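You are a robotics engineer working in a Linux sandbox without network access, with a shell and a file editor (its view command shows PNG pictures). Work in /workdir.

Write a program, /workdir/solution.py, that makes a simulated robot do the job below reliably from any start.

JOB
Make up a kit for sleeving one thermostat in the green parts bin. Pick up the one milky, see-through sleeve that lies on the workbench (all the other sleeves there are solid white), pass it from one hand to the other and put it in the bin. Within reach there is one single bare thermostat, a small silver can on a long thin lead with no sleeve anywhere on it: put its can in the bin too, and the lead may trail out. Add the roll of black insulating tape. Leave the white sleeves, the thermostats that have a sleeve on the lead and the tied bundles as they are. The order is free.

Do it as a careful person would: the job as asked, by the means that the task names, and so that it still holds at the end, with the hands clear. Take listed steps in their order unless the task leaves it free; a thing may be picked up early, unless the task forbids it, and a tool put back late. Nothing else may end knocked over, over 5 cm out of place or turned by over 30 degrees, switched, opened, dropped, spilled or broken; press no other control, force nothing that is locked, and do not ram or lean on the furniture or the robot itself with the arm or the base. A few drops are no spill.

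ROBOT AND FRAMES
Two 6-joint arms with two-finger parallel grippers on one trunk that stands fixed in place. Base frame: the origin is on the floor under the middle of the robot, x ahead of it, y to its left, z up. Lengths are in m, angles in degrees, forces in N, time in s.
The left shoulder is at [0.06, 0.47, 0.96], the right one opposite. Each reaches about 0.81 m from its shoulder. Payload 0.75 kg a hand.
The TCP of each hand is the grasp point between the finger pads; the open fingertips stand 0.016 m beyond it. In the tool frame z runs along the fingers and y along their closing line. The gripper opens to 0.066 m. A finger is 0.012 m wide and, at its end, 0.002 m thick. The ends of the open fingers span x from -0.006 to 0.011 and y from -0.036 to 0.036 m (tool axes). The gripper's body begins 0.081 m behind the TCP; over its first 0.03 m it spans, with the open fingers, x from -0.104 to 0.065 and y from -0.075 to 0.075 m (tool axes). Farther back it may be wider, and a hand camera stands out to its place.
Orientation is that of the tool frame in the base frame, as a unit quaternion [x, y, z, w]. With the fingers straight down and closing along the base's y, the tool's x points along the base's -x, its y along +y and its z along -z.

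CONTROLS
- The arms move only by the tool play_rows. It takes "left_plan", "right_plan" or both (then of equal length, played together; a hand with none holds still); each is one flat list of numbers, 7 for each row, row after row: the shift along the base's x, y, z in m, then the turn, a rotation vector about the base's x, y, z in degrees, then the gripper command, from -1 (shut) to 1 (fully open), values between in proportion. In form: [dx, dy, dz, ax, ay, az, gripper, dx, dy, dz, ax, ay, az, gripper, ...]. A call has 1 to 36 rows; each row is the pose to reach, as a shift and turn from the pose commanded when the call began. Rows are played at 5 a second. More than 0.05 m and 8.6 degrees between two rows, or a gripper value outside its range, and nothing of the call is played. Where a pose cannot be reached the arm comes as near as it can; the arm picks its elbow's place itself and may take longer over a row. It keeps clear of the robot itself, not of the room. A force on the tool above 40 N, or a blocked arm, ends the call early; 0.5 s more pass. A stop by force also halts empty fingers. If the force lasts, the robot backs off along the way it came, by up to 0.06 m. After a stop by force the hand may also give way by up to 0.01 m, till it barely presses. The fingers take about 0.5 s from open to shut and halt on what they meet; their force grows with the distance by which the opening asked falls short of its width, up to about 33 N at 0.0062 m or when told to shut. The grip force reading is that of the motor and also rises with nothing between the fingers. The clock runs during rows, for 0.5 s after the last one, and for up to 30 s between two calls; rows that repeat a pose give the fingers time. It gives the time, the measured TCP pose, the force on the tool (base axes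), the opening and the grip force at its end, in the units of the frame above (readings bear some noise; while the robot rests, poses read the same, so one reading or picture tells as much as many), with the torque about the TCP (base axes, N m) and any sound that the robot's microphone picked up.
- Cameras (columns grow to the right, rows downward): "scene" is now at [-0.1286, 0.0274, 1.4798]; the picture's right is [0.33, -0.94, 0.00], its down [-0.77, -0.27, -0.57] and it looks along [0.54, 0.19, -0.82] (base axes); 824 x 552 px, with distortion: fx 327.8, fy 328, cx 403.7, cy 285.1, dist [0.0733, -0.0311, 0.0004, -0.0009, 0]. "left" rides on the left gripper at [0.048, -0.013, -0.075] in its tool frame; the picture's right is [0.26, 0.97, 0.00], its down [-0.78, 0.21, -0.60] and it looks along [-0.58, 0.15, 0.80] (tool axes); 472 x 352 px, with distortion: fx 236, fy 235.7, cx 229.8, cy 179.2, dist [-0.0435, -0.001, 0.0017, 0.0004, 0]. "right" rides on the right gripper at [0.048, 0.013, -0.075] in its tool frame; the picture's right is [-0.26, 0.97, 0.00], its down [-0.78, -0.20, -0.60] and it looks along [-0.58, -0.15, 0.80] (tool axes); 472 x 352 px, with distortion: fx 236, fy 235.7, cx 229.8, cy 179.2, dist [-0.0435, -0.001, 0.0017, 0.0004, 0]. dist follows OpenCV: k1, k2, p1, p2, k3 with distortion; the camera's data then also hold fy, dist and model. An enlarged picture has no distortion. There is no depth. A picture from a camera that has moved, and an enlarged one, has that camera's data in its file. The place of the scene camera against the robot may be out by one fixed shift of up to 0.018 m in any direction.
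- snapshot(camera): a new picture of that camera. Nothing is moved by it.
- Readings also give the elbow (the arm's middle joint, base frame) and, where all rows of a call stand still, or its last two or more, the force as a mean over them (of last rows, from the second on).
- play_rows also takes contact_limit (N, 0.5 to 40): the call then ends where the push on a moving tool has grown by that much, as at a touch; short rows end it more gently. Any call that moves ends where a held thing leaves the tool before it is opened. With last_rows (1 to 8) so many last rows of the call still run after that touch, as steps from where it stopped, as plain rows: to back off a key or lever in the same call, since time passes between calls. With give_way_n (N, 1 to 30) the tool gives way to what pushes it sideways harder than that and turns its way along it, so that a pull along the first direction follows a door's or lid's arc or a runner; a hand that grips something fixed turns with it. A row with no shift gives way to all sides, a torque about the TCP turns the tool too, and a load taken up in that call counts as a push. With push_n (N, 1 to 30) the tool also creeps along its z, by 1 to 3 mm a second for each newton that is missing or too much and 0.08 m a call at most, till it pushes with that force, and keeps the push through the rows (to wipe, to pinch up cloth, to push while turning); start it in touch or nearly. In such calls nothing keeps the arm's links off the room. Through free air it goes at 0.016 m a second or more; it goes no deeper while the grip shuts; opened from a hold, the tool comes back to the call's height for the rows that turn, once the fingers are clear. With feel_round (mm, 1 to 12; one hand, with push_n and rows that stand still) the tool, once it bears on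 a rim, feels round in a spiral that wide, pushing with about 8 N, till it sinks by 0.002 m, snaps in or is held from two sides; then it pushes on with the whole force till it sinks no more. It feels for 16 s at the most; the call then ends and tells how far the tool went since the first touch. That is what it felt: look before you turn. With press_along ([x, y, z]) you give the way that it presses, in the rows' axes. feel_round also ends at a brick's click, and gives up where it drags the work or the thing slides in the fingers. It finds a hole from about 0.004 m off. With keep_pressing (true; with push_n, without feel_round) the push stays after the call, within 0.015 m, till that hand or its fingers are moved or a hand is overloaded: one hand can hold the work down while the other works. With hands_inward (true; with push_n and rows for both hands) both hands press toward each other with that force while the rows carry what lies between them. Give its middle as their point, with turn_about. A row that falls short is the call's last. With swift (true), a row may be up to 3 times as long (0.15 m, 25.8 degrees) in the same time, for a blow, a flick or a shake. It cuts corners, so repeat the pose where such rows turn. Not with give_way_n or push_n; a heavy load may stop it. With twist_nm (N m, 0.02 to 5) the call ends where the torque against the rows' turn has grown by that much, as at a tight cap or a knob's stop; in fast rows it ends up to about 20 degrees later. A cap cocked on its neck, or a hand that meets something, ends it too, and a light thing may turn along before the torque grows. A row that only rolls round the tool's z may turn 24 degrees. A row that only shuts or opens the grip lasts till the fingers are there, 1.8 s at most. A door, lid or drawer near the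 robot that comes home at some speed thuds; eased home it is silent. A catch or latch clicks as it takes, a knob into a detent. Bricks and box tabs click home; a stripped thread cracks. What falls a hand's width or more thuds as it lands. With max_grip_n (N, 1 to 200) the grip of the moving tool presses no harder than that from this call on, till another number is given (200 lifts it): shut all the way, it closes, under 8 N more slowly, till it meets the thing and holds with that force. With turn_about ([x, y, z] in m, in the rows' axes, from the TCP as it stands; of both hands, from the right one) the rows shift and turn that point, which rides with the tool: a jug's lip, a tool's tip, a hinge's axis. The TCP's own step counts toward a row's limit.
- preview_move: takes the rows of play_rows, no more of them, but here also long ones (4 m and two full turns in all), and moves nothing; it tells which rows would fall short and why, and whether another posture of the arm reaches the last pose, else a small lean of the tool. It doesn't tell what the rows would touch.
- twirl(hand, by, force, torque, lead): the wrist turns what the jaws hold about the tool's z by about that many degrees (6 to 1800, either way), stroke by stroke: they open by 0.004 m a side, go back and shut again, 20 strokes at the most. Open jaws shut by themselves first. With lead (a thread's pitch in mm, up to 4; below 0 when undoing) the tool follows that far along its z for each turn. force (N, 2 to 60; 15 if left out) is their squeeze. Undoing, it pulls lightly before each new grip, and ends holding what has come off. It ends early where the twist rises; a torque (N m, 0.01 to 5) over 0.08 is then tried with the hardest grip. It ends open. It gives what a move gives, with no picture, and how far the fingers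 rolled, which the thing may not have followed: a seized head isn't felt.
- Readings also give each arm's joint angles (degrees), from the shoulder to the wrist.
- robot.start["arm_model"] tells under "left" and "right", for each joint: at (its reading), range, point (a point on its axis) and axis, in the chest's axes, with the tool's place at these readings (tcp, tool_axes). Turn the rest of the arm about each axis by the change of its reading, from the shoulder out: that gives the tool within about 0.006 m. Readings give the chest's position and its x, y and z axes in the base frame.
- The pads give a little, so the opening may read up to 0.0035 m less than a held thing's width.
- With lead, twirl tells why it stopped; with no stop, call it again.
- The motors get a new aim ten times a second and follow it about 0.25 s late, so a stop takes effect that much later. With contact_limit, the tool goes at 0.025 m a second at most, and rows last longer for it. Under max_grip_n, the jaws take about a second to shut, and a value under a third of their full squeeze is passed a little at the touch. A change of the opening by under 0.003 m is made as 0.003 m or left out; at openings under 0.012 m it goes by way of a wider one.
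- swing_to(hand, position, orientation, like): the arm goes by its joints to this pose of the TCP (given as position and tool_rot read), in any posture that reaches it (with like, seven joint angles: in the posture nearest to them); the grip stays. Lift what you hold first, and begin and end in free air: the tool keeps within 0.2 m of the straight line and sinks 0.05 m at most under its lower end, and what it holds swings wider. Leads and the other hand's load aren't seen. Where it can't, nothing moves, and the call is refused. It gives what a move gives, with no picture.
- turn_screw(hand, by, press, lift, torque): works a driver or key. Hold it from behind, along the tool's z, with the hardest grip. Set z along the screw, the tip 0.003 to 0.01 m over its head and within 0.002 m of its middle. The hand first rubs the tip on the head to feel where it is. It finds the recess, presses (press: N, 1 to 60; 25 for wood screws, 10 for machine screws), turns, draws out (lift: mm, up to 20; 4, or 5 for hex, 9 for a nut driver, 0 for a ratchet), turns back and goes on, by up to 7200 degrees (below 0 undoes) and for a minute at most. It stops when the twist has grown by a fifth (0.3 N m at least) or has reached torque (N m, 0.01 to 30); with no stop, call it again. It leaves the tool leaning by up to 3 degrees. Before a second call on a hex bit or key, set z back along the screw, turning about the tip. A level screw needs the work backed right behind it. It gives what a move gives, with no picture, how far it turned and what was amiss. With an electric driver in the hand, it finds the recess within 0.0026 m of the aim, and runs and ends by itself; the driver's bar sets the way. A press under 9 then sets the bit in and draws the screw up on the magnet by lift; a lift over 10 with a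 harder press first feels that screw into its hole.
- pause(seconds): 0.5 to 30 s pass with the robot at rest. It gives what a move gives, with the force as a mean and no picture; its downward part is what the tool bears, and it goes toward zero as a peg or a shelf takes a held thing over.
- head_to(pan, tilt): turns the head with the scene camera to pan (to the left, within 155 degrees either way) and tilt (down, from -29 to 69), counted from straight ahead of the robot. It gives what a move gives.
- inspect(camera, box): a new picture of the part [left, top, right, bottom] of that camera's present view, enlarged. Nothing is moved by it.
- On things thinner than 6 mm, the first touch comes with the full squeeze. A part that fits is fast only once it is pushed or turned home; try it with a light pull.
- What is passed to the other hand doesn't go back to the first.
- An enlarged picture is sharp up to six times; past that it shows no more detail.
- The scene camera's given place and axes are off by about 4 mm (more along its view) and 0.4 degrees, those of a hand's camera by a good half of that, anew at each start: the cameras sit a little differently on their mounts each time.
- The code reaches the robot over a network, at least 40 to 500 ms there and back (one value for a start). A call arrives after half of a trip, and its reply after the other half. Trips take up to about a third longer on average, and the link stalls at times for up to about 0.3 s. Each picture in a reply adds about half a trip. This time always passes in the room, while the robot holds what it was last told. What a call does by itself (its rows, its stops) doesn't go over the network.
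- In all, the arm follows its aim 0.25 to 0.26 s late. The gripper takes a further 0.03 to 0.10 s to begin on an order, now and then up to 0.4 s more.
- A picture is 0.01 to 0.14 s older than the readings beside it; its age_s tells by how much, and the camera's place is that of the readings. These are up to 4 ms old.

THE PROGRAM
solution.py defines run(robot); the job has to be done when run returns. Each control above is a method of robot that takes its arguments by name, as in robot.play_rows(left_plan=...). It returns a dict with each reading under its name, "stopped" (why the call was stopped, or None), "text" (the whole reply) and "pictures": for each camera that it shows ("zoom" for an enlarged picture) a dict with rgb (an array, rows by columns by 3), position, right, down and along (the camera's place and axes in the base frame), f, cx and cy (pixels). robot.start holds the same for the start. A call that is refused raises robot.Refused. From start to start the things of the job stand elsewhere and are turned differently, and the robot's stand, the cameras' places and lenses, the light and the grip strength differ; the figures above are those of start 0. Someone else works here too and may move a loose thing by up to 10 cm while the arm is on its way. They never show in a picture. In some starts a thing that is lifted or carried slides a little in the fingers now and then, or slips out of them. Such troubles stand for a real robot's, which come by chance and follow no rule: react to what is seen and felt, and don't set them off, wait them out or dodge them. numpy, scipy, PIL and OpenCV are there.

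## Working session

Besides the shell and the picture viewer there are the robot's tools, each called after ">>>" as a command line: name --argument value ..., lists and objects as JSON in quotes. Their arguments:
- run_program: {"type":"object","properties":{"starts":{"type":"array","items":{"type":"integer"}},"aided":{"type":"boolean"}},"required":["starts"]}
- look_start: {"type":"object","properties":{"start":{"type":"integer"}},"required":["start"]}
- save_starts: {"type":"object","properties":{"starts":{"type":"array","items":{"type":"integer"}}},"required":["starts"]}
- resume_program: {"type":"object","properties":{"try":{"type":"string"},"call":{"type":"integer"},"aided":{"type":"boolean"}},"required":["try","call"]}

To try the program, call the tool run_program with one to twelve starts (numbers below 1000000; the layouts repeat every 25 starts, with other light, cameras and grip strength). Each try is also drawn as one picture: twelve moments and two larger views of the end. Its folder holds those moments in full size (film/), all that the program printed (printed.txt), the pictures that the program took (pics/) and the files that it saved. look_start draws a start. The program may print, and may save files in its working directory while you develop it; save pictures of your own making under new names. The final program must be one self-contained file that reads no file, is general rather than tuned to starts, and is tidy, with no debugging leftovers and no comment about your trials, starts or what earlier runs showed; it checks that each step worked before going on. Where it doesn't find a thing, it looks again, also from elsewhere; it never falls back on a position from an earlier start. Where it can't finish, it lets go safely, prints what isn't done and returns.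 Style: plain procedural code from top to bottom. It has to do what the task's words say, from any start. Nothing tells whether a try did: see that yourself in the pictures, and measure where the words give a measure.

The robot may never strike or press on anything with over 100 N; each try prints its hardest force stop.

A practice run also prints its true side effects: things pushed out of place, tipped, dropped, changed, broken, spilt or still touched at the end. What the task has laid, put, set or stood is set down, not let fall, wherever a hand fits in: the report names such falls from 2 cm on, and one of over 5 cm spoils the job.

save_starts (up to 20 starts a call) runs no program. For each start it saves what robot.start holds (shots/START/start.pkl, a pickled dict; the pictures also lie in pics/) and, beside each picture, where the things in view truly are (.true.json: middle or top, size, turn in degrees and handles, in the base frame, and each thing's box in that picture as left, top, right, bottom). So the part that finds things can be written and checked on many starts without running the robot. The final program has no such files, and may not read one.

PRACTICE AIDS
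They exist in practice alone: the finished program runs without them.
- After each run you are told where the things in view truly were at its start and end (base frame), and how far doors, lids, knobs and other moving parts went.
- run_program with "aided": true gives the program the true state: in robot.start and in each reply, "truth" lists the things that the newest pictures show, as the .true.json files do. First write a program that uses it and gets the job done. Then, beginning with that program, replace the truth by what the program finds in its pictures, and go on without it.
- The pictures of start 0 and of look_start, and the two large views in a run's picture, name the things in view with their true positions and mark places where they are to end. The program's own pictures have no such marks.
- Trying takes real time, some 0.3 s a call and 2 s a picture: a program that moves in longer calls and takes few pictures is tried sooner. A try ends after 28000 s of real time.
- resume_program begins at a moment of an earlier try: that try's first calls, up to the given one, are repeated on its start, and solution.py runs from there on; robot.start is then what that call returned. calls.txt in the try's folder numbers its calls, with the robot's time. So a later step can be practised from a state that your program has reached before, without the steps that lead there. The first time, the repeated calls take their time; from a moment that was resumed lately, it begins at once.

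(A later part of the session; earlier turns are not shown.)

View /workdir/view/a.png

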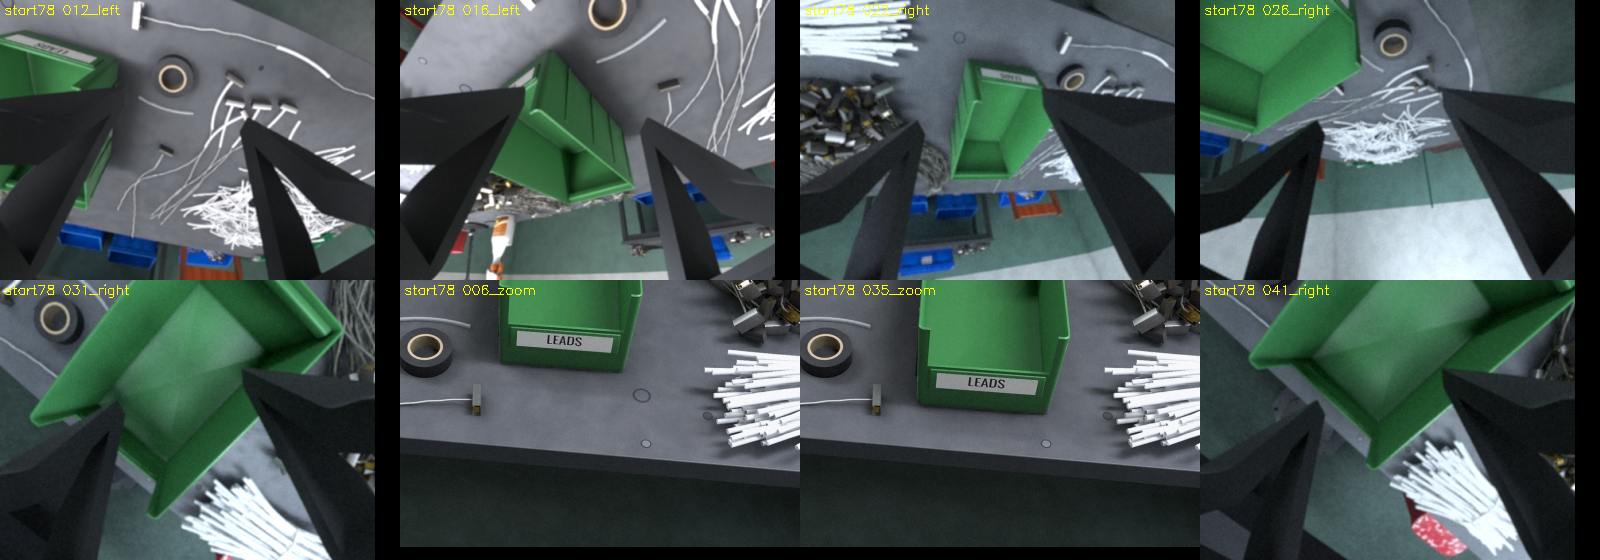

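>>> run_program --starts '[75,76,79,80,81,82,83,84,85,86,89,92]'

```text
start 75: the program ran to its end; ended at 382 s after 136 calls; force stops 0; side effects: none; picture: runs/036_start75/film.png
truly, at the start (base frame, m): milky sleeve middle [0.524, 0.14, 0.782], turned -90.0 degrees; green parts bin middle [0.58, -0.02, 0.842], turned -90.0 degrees; thermostat middle [0.617, 0.164, 0.789], turned -104.0 degrees; insulating tape middle [0.456, 0.133, 0.789], turned -114.0 degrees; lead wire middle [0.39, 0.303, 0.782]; half-fitted sleeve middle [0.382, 0.313, 0.782], turned 84.0 degrees; sleeved thermostat middle [0.438, 0.227, 0.789], turned -102.0 degrees; sleeved thermostat middle [0.463, 0.286, 0.789], turned -76.0 degrees; sleeved thermostat middle [0.451, 0.33, 0.789], turned -90.0 degrees; sleeved thermostat middle [0.472, 0.243, 0.789], turned -82.0 degrees; sleeved thermostat middle [0.489, 0.272, 0.789], turned -130.0 degrees; fitted sleeve middle [0.491, 0.225, 0.785], turned 5.0 degrees; fitted sleeve middle [0.504, 0.322, 0.785], turned -13.0 degrees; fitted sleeve middle [0.517, 0.29, 0.785], turned 0.0 degrees; half-sleeved thermostat middle [0.402, 0.071, 0.789], turned 4.0 degrees; fitted sleeve middle [0.526, 0.253, 0.785], turned 12.0 degrees
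truly, at the end (base frame, m): milky sleeve middle [0.536, -0.015, 0.786], turned 120.0 degrees; green parts bin middle [0.58, -0.02, 0.842], turned -90.0 degrees; thermostat middle [0.546, -0.009, 0.811], turned -119.0 degrees; insulating tape middle [0.55, -0.025, 0.798], turned -132.0 degrees; wide sleeve bundle middle [0.429, -0.328, 0.809], turned -90.0 degrees; half-fitted sleeve middle [0.382, 0.313, 0.782], turned 84.0 degrees; lead wire middle [0.39, 0.303, 0.782]; sleeved thermostat middle [0.451, 0.33, 0.789], turned -90.0 degrees; sleeved thermostat middle [0.463, 0.286, 0.789], turned -76.0 degrees; sleeve middle [0.52, 0.483, 0.782], turned -44.0 degrees; sleeve middle [0.523, 0.462, 0.782], turned 132.0 degrees; sleeve middle [0.518, 0.389, 0.782], turned -157.0 degrees; fitted sleeve middle [0.504, 0.322, 0.785], turned -13.0 degrees; sleeved thermostat middle [0.438, 0.227, 0.789], turned -102.0 degrees; sleeve middle [0.547, 0.482, 0.784], turned -40.0 degrees; sleeved thermostat middle [0.489, 0.272, 0.789], turned -130.0 degrees

start 76: the program ran to its end; ended at 454 s after 141 calls; force stops 2, the hardest at 40 N; side effects: none; picture: runs/036_start76/film.png
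truly, at the start (base frame, m): milky sleeve middle [0.524, 0.14, 0.782], turned -90.0 degrees; green parts bin middle [0.58, -0.02, 0.842], turned -90.0 degrees; thermostat middle [0.617, 0.164, 0.789], turned -104.0 degrees; insulating tape middle [0.45, 0.138, 0.789], turned 66.0 degrees; half-sleeved thermostat middle [0.402, 0.071, 0.789], turned 4.0 degrees; sleeved thermostat middle [0.438, 0.227, 0.789], turned -102.0 degrees; lead wire middle [0.39, 0.303, 0.782]; half-fitted sleeve middle [0.382, 0.313, 0.782], turned 84.0 degrees; sleeved thermostat middle [0.472, 0.243, 0.789], turned -82.0 degrees; sleeved thermostat middle [0.463, 0.286, 0.789], turned -76.0 degrees; fitted sleeve middle [0.491, 0.225, 0.785], turned 5.0 degrees; sleeved thermostat middle [0.489, 0.272, 0.789], turned -130.0 degrees; sleeved thermostat middle [0.451, 0.33, 0.789], turned -90.0 degrees; wide sleeve bundle middle [0.429, -0.328, 0.809], turned -90.0 degrees; fitted sleeve middle [0.526, 0.253, 0.785], turned 12.0 degrees; fitted sleeve middle [0.537, 0.248, 0.788], turned -19.0 degrees
truly, at the end (base frame, m): milky sleeve middle [0.537, -0.016, 0.786], turned 119.0 degrees; green parts bin middle [0.579, -0.02, 0.842], turned -90.0 degrees; thermostat middle [0.527, 0.012, 0.794], turned -129.0 degrees; insulating tape middle [0.526, -0.038, 0.796], turned 38.0 degrees; wide sleeve bundle middle [0.429, -0.328, 0.809], turned -90.0 degrees; half-fitted sleeve middle [0.382, 0.313, 0.782], turned 84.0 degrees; lead wire middle [0.39, 0.303, 0.782]; sleeved thermostat middle [0.451, 0.33, 0.789], turned -90.0 degrees; sleeved thermostat middle [0.463, 0.286, 0.789], turned -76.0 degrees; sleeve middle [0.52, 0.483, 0.782], turned -44.0 degrees; sleeve middle [0.523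, 0.462, 0.782], turned 132.0 degrees; sleeve middle [0.518, 0.389, 0.782], turned -157.0 degrees; fitted sleeve middle [0.504, 0.322, 0.785], turned -13.0 degrees; sleeved thermostat middle [0.438, 0.227, 0.789], turned -102.0 degrees; sleeve middle [0.547, 0.482, 0.784], turned -40.0 degrees; sleeved thermostat middle [0.489, 0.272, 0.789], turned -130.0 degrees

start 79: the program ran to its end; ended at 430 s after 136 calls; force stops 0; side effects: none; picture: runs/036_start79/film.png
truly, at the start (base frame, m): milky sleeve middle [0.524, 0.14, 0.782], turned -90.0 degrees; green parts bin middle [0.58, -0.02, 0.842], turned -90.0 degrees; thermostat middle [0.617, 0.164, 0.789], turned -104.0 degrees; insulating tape middle [0.458, 0.139, 0.789], turned -5.0 degrees; half-sleeved thermostat middle [0.402, 0.071, 0.789], turned 4.0 degrees; sleeved thermostat middle [0.438, 0.227, 0.789], turned -102.0 degrees; lead wire middle [0.39, 0.303, 0.782]; half-fitted sleeve middle [0.382, 0.313, 0.782], turned 84.0 degrees; sleeved thermostat middle [0.472, 0.243, 0.789], turned -82.0 degrees; sleeved thermostat middle [0.463, 0.286, 0.789], turned -76.0 degrees; sleeved thermostat middle [0.451, 0.33, 0.789], turned -90.0 degrees; fitted sleeve middle [0.491, 0.225, 0.785], turned 5.0 degrees; sleeved thermostat middle [0.489, 0.272, 0.789], turned -130.0 degrees; wide sleeve bundle middle [0.428, -0.328, 0.809], turned -90.0 degrees; fitted sleeve middle [0.526, 0.253, 0.785], turned 12.0 degrees; fitted sleeve middle [0.517, 0.29, 0.785], turned 0.0 degrees
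truly, at the end (base frame, m): milky sleeve middle [0.53, -0.005, 0.787], turned 116.0 degrees; green parts bin middle [0.58, -0.02, 0.842], turned -90.0 degrees; thermostat middle [0.511, -0.036, 0.788], turned -114.0 degrees; insulating tape middle [0.559, -0.028, 0.797], turned -28.0 degrees; wide sleeve bundle middle [0.428, -0.328, 0.809], turned -90.0 degrees; half-fitted sleeve middle [0.382, 0.313, 0.782], turned 84.0 degrees; lead wire middle [0.39, 0.303, 0.782]; sleeved thermostat middle [0.451, 0.33, 0.789], turned -90.0 degrees; sleeved thermostat middle [0.463, 0.286, 0.789], turned -76.0 degrees; sleeve middle [0.52, 0.483, 0.782], turned -44.0 degrees; sleeve middle [0.524, 0.462, 0.782], turned 132.0 degrees; sleeve middle [0.518, 0.389, 0.782], turned -157.0 degrees; fitted sleeve middle [0.504, 0.322, 0.785], turned -13.0 degrees; sleeved thermostat middle [0.438, 0.227, 0.789], turned -102.0 degrees; sleeved thermostat middle [0.489, 0.272, 0.789], turned -130.0 degrees; sleeve middle [0.547, 0.482, 0.784], turned -40.0 degrees

start 80: the program ran to its end; ended at 475 s after 163 calls; force stops 0; side effects: none; picture: runs/036_start80/film.png
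truly, at the start (base frame, m): milky sleeve middle [0.574, 0.14, 0.782], turned -90.0 degrees; green parts bin middle [0.63, -0.02, 0.842], turned -90.0 degrees; thermostat middle [0.667, 0.164, 0.789], turned -104.0 degrees; insulating tape middle [0.497, 0.131, 0.789], turned 24.0 degrees; half-fitted sleeve middle [0.432, 0.313, 0.782], turned 84.0 degrees; lead wire middle [0.44, 0.303, 0.782]; sleeved thermostat middle [0.488, 0.227, 0.789], turned -102.0 degrees; sleeved thermostat middle [0.513, 0.286, 0.789], turned -76.0 degrees; sleeved thermostat middle [0.501, 0.33, 0.789], turned -90.0 degrees; sleeved thermostat middle [0.522, 0.243, 0.789], turned -82.0 degrees; sleeved thermostat middle [0.539, 0.272, 0.789], turned -130.0 degrees; fitted sleeve middle [0.541, 0.225, 0.785], turned 5.0 degrees; half-sleeved thermostat middle [0.452, 0.071, 0.789], turned 4.0 degrees; fitted sleeve middle [0.554, 0.322, 0.785], turned -13.0 degrees; fitted sleeve middle [0.567, 0.29, 0.785], turned 0.0 degrees; fitted sleeve middle [0.576, 0.253, 0.785], turned 12.0 degrees
truly, at the end (base frame, m): milky sleeve middle [0.735, -0.051, 0.786], turned 106.0 degrees; green parts bin middle [0.675, -0.048, 0.842], turned -90.0 degrees; thermostat middle [0.616, -0.042, 0.788], turned -107.0 degrees; insulating tape middle [0.655, -0.055, 0.793], turned -98.0 degrees; wide sleeve bundle middle [0.479, -0.328, 0.809], turned -90.0 degrees; half-fitted sleeve middle [0.432, 0.313, 0.782], turned 84.0 degrees; lead wire middle [0.44, 0.303, 0.782]; sleeved thermostat middle [0.501, 0.33, 0.789], turned -90.0 degrees; sleeved thermostat middle [0.513, 0.286, 0.789], turned -76.0 degrees

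start 81: the program ran to its end; ended at 381 s after 136 calls; force stops 0; side effects: none; picture: runs/036_start81/film.png
truly, at the start (base frame, m): milky sleeve middle [0.524, 0.09, 0.782], turned -90.0 degrees; green parts bin middle [0.58, -0.07, 0.842], turned -90.0 degrees; thermostat middle [0.617, 0.114, 0.789], turned -104.0 degrees; insulating tape middle [0.463, 0.079, 0.789], turned -5.0 degrees; half-sleeved thermostat middle [0.402, 0.021, 0.789], turned 4.0 degrees; sleeved thermostat middle [0.438, 0.177, 0.789], turned -102.0 degrees; lead wire middle [0.39, 0.253, 0.782]; half-fitted sleeve middle [0.382, 0.263, 0.782], turned 84.0 degrees; sleeved thermostat middle [0.472, 0.193, 0.789], turned -82.0 degrees; sleeved thermostat middle [0.463, 0.236, 0.789], turned -76.0 degrees; fitted sleeve middle [0.491, 0.175, 0.785], turned 5.0 degrees; sleeved thermostat middle [0.451, 0.28, 0.789], turned -90.0 degrees; sleeved thermostat middle [0.489, 0.222, 0.789], turned -130.0 degrees; fitted sleeve middle [0.526, 0.203, 0.785], turned 12.0 degrees; fitted sleeve middle [0.537, 0.198, 0.788], turned -20.0 degrees; wide sleeve bundle middle [0.428, -0.378, 0.809], turned -90.0 degrees
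truly, at the end (base frame, m): milky sleeve middle [0.553, -0.089, 0.786], turned 134.0 degrees; green parts bin middle [0.58, -0.07, 0.842], turned -90.0 degrees; thermostat middle [0.515, -0.061, 0.793], turned -106.0 degrees; insulating tape middle [0.556, -0.071, 0.797], turned -45.0 degrees; lead wire middle [0.65, -0.004, 0.865]; half-sleeved thermostat middle [0.402, 0.021, 0.789], turned 4.0 degrees; thermostat bundle middle [0.79, -0.254, 0.837], turned -90.0 degrees; lead wire middle [0.697, 0.125, 0.783]; fitted sleeve middle [0.491, 0.175, 0.785], turned 5.0 degrees; wide sleeve bundle middle [0.428, -0.378, 0.809], turned -90.0 degrees; fitted sleeve middle [0.537, 0.198, 0.788], turned -20.0 degrees; sleeved thermostat middle [0.438, 0.177, 0.789], turned -102.0 degrees; sleeved thermostat middle [0.472, 0.193, 0.789], turned -82.0 degrees; lead wire middle [0.67, 0.177, 0.782]; fitted sleeve middle [0.526, 0.203, 0.785], turned 12.0 degrees; sleeved thermostat middle [0.489, 0.222, 0.789], turned -130.0 degrees

start 82: the program ran to its end; ended at 399 s after 136 calls; force stops 0; side effects: none; picture: runs/036_start82/film.png
truly, at the start (base frame, m): milky sleeve middle [0.524, 0.19, 0.782], turned -90.0 degrees; green parts bin middle [0.58, 0.03, 0.842], turned -90.0 degrees; thermostat middle [0.617, 0.214, 0.789], turned -104.0 degrees; insulating tape middle [0.462, 0.189, 0.789], turned 153.0 degrees; sleeved thermostat middle [0.438, 0.277, 0.789], turned -102.0 degrees; lead wire middle [0.39, 0.353, 0.782]; half-fitted sleeve middle [0.382, 0.363, 0.782], turned 84.0 degrees; sleeved thermostat middle [0.472, 0.293, 0.789], turned -82.0 degrees; sleeved thermostat middle [0.463, 0.336, 0.789], turned -76.0 degrees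; half-sleeved thermostat middle [0.402, 0.121, 0.789], turned 4.0 degrees; sleeved thermostat middle [0.451, 0.38, 0.789], turned -90.0 degrees; sleeved thermostat middle [0.489, 0.322, 0.789], turned -130.0 degrees; fitted sleeve middle [0.491, 0.275, 0.785], turned 5.0 degrees; fitted sleeve middle [0.526, 0.303, 0.785], turned 12.0 degrees; fitted sleeve middle [0.517, 0.34, 0.785], turned 0.0 degrees; fitted sleeve middle [0.537, 0.298, 0.788], turned -20.0 degrees
truly, at the end (base frame, m): green parts bin middle [0.58, 0.03, 0.842], turned -90.0 degrees; thermostat middle [0.533, 0.059, 0.788], turned -131.0 degrees; insulating tape middle [0.57, 0.007, 0.793], turned 117.0 degrees; half-fitted sleeve middle [0.382, 0.363, 0.782], turned 84.0 degrees; lead wire middle [0.39, 0.353, 0.782]; sleeved thermostat middle [0.451, 0.38, 0.789], turned -90.0 degrees; wide sleeve bundle middle [0.428, -0.278, 0.809], turned -90.0 degrees; sleeved thermostat middle [0.463, 0.336, 0.789], turned -76.0 degrees; sleeved thermostat middle [0.438, 0.277, 0.789], turned -102.0 degrees; fitted sleeve middle [0.504, 0.372, 0.785], turned -13.0 degrees; sleeved thermostat middle [0.489, 0.322, 0.789], turned -130.0 degrees; sleeve middle [0.518, 0.439, 0.782], turned -157.0 degrees; sleeved thermostat middle [0.472, 0.293, 0.789], turned -82.0 degrees; sleeve middle [0.524, 0.512, 0.782], turned 132.0 degrees; sleeve middle [0.52, 0.533, 0.782], turned -44.0 degrees; fitted sleeve middle [0.517, 0.34, 0.785], turned 0.0 degrees

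start 83: the program ran to its end; ended at 405 s after 136 calls; force stops 0; side effects: none; picture: runs/036_start83/film.png
truly, at the start (base frame, m): milky sleeve middle [0.524, 0.14, 0.782], turned -90.0 degrees; green parts bin middle [0.58, -0.02, 0.842], turned -90.0 degrees; thermostat middle [0.617, 0.164, 0.789], turned -104.0 degrees; insulating tape middle [0.448, 0.141, 0.789], turned 40.0 degrees; half-sleeved thermostat middle [0.402, 0.071, 0.789], turned 4.0 degrees; sleeved thermostat middle [0.438, 0.227, 0.789], turned -102.0 degrees; lead wire middle [0.39, 0.303, 0.782]; half-fitted sleeve middle [0.382, 0.313, 0.782], turned 84.0 degrees; sleeved thermostat middle [0.472, 0.243, 0.789], turned -82.0 degrees; sleeved thermostat middle [0.463, 0.286, 0.789], turned -76.0 degrees; fitted sleeve middle [0.491, 0.225, 0.785], turned 5.0 degrees; sleeved thermostat middle [0.489, 0.272, 0.789], turned -130.0 degrees; sleeved thermostat middle [0.451, 0.33, 0.789], turned -90.0 degrees; fitted sleeve middle [0.526, 0.253, 0.785], turned 12.0 degrees; fitted sleeve middle [0.537, 0.248, 0.788], turned -19.0 degrees; fitted sleeve middle [0.517, 0.29, 0.785], turned 0.0 degrees
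truly, at the end (base frame, m): milky sleeve middle [0.531, -0.01, 0.786], turned 118.0 degrees; green parts bin middle [0.58, -0.02, 0.842], turned -90.0 degrees; thermostat middle [0.531, 0.014, 0.792], turned -129.0 degrees; insulating tape middle [0.53, -0.035, 0.797], turned 7.0 degrees; wide sleeve bundle middle [0.429, -0.328, 0.809], turned -90.0 degrees; half-fitted sleeve middle [0.382, 0.313, 0.782], turned 84.0 degrees; lead wire middle [0.39, 0.303, 0.782]; sleeved thermostat middle [0.451, 0.33, 0.789], turned -90.0 degrees; sleeved thermostat middle [0.463, 0.286, 0.789], turned -76.0 degrees; sleeve middle [0.52, 0.483, 0.782], turned -44.0 degrees; sleeve middle [0.523, 0.462, 0.782], turned 132.0 degrees; sleeve middle [0.518, 0.389, 0.782], turned -157.0 degrees; fitted sleeve middle [0.504, 0.322, 0.785], turned -13.0 degrees; sleeved thermostat middle [0.438, 0.227, 0.789], turned -102.0 degrees; sleeve middle [0.547, 0.482, 0.784], turned -40.0 degrees; sleeved thermostat middle [0.489, 0.272, 0.789], turned -130.0 degrees

start 84: the program ran to its end; ended at 417 s after 136 calls; force stops 0; side effects: none; picture: runs/036_start84/film.png
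truly, at the start (base frame, m): milky sleeve middle [0.524, 0.14, 0.782], turned -90.0 degrees; green parts bin middle [0.58, -0.02, 0.842], turned -90.0 degrees; thermostat middle [0.617, 0.164, 0.789], turned -104.0 degrees; insulating tape middle [0.462, 0.143, 0.789], turned 11.0 degrees; half-sleeved thermostat middle [0.402, 0.071, 0.789], turned 4.0 degrees; sleeved thermostat middle [0.438, 0.227, 0.789], turned -102.0 degrees; lead wire middle [0.39, 0.303, 0.782]; half-fitted sleeve middle [0.382, 0.313, 0.782], turned 84.0 degrees; sleeved thermostat middle [0.472, 0.243, 0.789], turned -82.0 degrees; sleeved thermostat middle [0.463, 0.286, 0.789], turned -76.0 degrees; fitted sleeve middle [0.491, 0.225, 0.785], turned 5.0 degrees; sleeved thermostat middle [0.489, 0.272, 0.789], turned -130.0 degrees; sleeved thermostat middle [0.451, 0.33, 0.789], turned -90.0 degrees; fitted sleeve middle [0.526, 0.253, 0.785], turned 12.0 degrees; fitted sleeve middle [0.537, 0.248, 0.788], turned -20.0 degrees; fitted sleeve middle [0.517, 0.29, 0.785], turned 0.0 degrees
truly, at the end (base frame, m): milky sleeve middle [0.531, -0.008, 0.786], turned 120.0 degrees; green parts bin middle [0.58, -0.02, 0.842], turned -90.0 degrees; thermostat middle [0.545, 0.001, 0.791], turned -121.0 degrees; insulating tape middle [0.537, -0.049, 0.796], turned -11.0 degrees; wide sleeve bundle middle [0.428, -0.328, 0.809], turned -90.0 degrees; half-fitted sleeve middle [0.382, 0.313, 0.782], turned 84.0 degrees; lead wire middle [0.39, 0.303, 0.782]; sleeved thermostat middle [0.451, 0.33, 0.789], turned -90.0 degrees; sleeved thermostat middle [0.463, 0.286, 0.789], turned -76.0 degrees; sleeve middle [0.52, 0.483, 0.782], turned -44.0 degrees; sleeve middle [0.524, 0.462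, 0.782], turned 132.0 degrees; sleeve middle [0.518, 0.389, 0.782], turned -157.0 degrees; fitted sleeve middle [0.504, 0.322, 0.785], turned -13.0 degrees; sleeved thermostat middle [0.438, 0.227, 0.789], turned -102.0 degrees; sleeve middle [0.547, 0.482, 0.784], turned -40.0 degrees; sleeved thermostat middle [0.489, 0.272, 0.789], turned -130.0 degrees

start 85: the program ran to its end; ended at 378 s after 136 calls; force stops 0; side effects: milky sleeve was let fall 3 cm into its place; picture: runs/036_start85/film.png
truly, at the start (base frame, m): milky sleeve middle [0.514, 0.189, 0.782], turned -82.0 degrees; green parts bin middle [0.58, 0.03, 0.842], turned -90.0 degrees; thermostat middle [0.617, 0.214, 0.789], turned -104.0 degrees; insulating tape middle [0.446, 0.199, 0.789], turned -77.0 degrees; lead wire middle [0.39, 0.353, 0.782]; half-fitted sleeve middle [0.382, 0.363, 0.782], turned 84.0 degrees; sleeved thermostat middle [0.438, 0.277, 0.789], turned -102.0 degrees; sleeved thermostat middle [0.463, 0.336, 0.789], turned -76.0 degrees; sleeved thermostat middle [0.451, 0.38, 0.789], turned -90.0 degrees; half-sleeved thermostat middle [0.402, 0.121, 0.789], turned 4.0 degrees; sleeved thermostat middle [0.472, 0.293, 0.789], turned -82.0 degrees; sleeved thermostat middle [0.489, 0.322, 0.789], turned -130.0 degrees; fitted sleeve middle [0.491, 0.275, 0.785], turned 5.0 degrees; fitted sleeve middle [0.504, 0.372, 0.785], turned -13.0 degrees; fitted sleeve middle [0.517, 0.34, 0.785], turned 0.0 degrees; fitted sleeve middle [0.526, 0.303, 0.785], turned 12.0 degrees
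truly, at the end (base frame, m): green parts bin middle [0.58, 0.03, 0.842], turned -90.0 degrees; thermostat middle [0.534, 0.057, 0.788], turned -83.0 degrees; insulating tape middle [0.533, 0.01, 0.793], turned -180.0 degrees; half-fitted sleeve middle [0.382, 0.363, 0.782], turned 84.0 degrees; lead wire middle [0.39, 0.353, 0.782]; sleeved thermostat middle [0.451, 0.38, 0.789], turned -90.0 degrees; wide sleeve bundle middle [0.428, -0.278, 0.809], turned -90.0 degrees; sleeved thermostat middle [0.463, 0.336, 0.789], turned -76.0 degrees; sleeved thermostat middle [0.438, 0.277, 0.789], turned -102.0 degrees; fitted sleeve middle [0.504, 0.372, 0.785], turned -13.0 degrees; sleeved thermostat middle [0.489, 0.322, 0.789], turned -130.0 degrees; sleeve middle [0.518, 0.439, 0.782], turned -157.0 degrees; sleeved thermostat middle [0.472, 0.293, 0.789], turned -82.0 degrees; sleeve middle [0.524, 0.512, 0.782], turned 132.0 degrees; sleeve middle [0.52, 0.533, 0.782], turned -44.0 degrees; fitted sleeve middle [0.517, 0.34, 0.785], turned 0.0 degrees

start 86: the program ran to its end; ended at 559 s after 233 calls; force stops 0; side effects: none; picture: runs/036_start86/film.png
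truly, at the start (base frame, m): milky sleeve middle [0.524, 0.04, 0.782], turned -90.0 degrees; green parts bin middle [0.58, -0.12, 0.842], turned -90.0 degrees; thermostat middle [0.617, 0.064, 0.789], turned -104.0 degrees; insulating tape middle [0.466, 0.048, 0.789], turned -96.0 degrees; sleeved thermostat middle [0.438, 0.127, 0.789], turned -102.0 degrees; lead wire middle [0.39, 0.203, 0.782]; half-fitted sleeve middle [0.382, 0.213, 0.782], turned 84.0 degrees; half-sleeved thermostat middle [0.402, -0.029, 0.789], turned 4.0 degrees; sleeved thermostat middle [0.472, 0.143, 0.789], turned -82.0 degrees; sleeved thermostat middle [0.463, 0.186, 0.789], turned -76.0 degrees; sleeved thermostat middle [0.451, 0.23, 0.789], turned -90.0 degrees; fitted sleeve middle [0.491, 0.125, 0.785], turned 5.0 degrees; sleeved thermostat middle [0.489, 0.172, 0.789], turned -130.0 degrees; fitted sleeve middle [0.526, 0.153, 0.785], turned 12.0 degrees; fitted sleeve middle [0.517, 0.19, 0.785], turned 0.0 degrees; fitted sleeve middle [0.537, 0.148, 0.788], turned -19.0 degrees
truly, at the end (base frame, m): milky sleeve middle [0.561, -0.13, 0.787], turned 138.0 degrees; green parts bin middle [0.58, -0.12, 0.842], turned -90.0 degrees; thermostat middle [0.474, 0.081, 0.785], turned -134.0 degrees; insulating tape middle [0.598, -0.119, 0.796], turned -105.0 degrees; wide sleeve bundle middle [0.429, -0.428, 0.809], turned -90.0 degrees; half-fitted sleeve middle [0.382, 0.213, 0.782], turned 84.0 degrees; sleeve middle [0.52, 0.383, 0.782], turned -44.0 degrees; sleeve middle [0.523, 0.362, 0.782], turned 132.0 degrees; lead wire middle [0.39, 0.203, 0.782]; sleeve middle [0.547, 0.418, 0.782], turned 168.0 degrees; sleeved thermostat middle [0.451, 0.23, 0.789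], turned -90.0 degrees; sleeve middle [0.547, 0.382, 0.784], turned -40.0 degrees; sleeve middle [0.56, 0.504, 0.782], turned -28.0 degrees
Not done: the bare thermostat isn't known to be in the bin.

start 89: the program ran to its end; ended at 484 s after 161 calls; force stops 0; side effects: none; picture: runs/036_start89/film.png
truly, at the start (base frame, m): milky sleeve middle [0.524, 0.09, 0.782], turned -90.0 degrees; green parts bin middle [0.58, -0.07, 0.842], turned -90.0 degrees; thermostat middle [0.617, 0.114, 0.789], turned -104.0 degrees; insulating tape middle [0.467, 0.084, 0.789], turned -108.0 degrees; half-sleeved thermostat middle [0.402, 0.021, 0.789], turned 4.0 degrees; sleeved thermostat middle [0.438, 0.177, 0.789], turned -102.0 degrees; lead wire middle [0.39, 0.253, 0.782]; half-fitted sleeve middle [0.382, 0.263, 0.782], turned 84.0 degrees; sleeved thermostat middle [0.472, 0.193, 0.789], turned -82.0 degrees; sleeved thermostat middle [0.463, 0.236, 0.789], turned -76.0 degrees; sleeved thermostat middle [0.451, 0.28, 0.789], turned -90.0 degrees; fitted sleeve middle [0.491, 0.175, 0.785], turned 5.0 degrees; sleeved thermostat middle [0.489, 0.222, 0.789], turned -130.0 degrees; wide sleeve bundle middle [0.428, -0.378, 0.809], turned -90.0 degrees; fitted sleeve middle [0.526, 0.203, 0.785], turned 12.0 degrees
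truly, at the end (base frame, m): milky sleeve middle [0.548, -0.082, 0.786], turned 133.0 degrees; green parts bin middle [0.58, -0.07, 0.842], turned -90.0 degrees; thermostat middle [0.522, -0.053, 0.793], turned -133.0 degrees; insulating tape middle [0.564, -0.068, 0.796], turned 162.0 degrees; wide sleeve bundle middle [0.428, -0.378, 0.809], turned -90.0 degrees; half-fitted sleeve middle [0.382, 0.263, 0.782], turned 84.0 degrees; lead wire middle [0.39, 0.253, 0.782]; sleeved thermostat middle [0.451, 0.28, 0.789], turned -90.0 degrees; sleeve middle [0.52, 0.433, 0.782], turned -44.0 degrees; sleeve middle [0.524, 0.412, 0.782], turned 132.0 degrees; sleeve middle [0.518, 0.339, 0.782], turned -157.0 degrees; sleeve middle [0.547, 0.432, 0.784], turned -40.0 degrees; sleeve middle [0.547, 0.468, 0.782], turned 168.0 degrees; sleeved thermostat middle [0.463, 0.236, 0.789], turned -76.0 degrees; sleeve middle [0.556, 0.432, 0.782], turned -45.0 degrees; fitted sleeve middle [0.504, 0.272, 0.785], turned -13.0 degrees

start 92: the program ran to its end; ended at 408 s after 137 calls; force stops 0; side effects: none; picture: runs/036_start92/film.png
truly, at the start (base frame, m): milky sleeve middle [0.574, 0.14, 0.782], turned -90.0 degrees; green parts bin middle [0.63, -0.02, 0.842], turned -90.0 degrees; thermostat middle [0.667, 0.164, 0.789], turned -104.0 degrees; insulating tape middle [0.51, 0.133, 0.789], turned 140.0 degrees; half-sleeved thermostat middle [0.452, 0.071, 0.789], turned 4.0 degrees; wide sleeve bundle middle [0.479, -0.328, 0.809], turned -90.0 degrees; sleeved thermostat middle [0.488, 0.227, 0.789], turned -102.0 degrees
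truly, at the end (base frame, m): milky sleeve middle [0.597, -0.019, 0.786], turned 84.0 degrees; green parts bin middle [0.63, -0.02, 0.842], turned -90.0 degrees; thermostat middle [0.571, 0.006, 0.789], turned -125.0 degrees; insulating tape middle [0.616, -0.004, 0.797], turned 83.0 degrees; wide sleeve bundle middle [0.479, -0.328, 0.809], turned -90.0 degrees; half-fitted sleeve middle [0.432, 0.313, 0.782], turned 84.0 degrees; lead wire middle [0.44, 0.303, 0.782]; sleeved thermostat middle [0.501, 0.33, 0.789], turned -90.0 degrees; sleeved thermostat middle [0.513, 0.286, 0.789], turned -76.0 degrees
```

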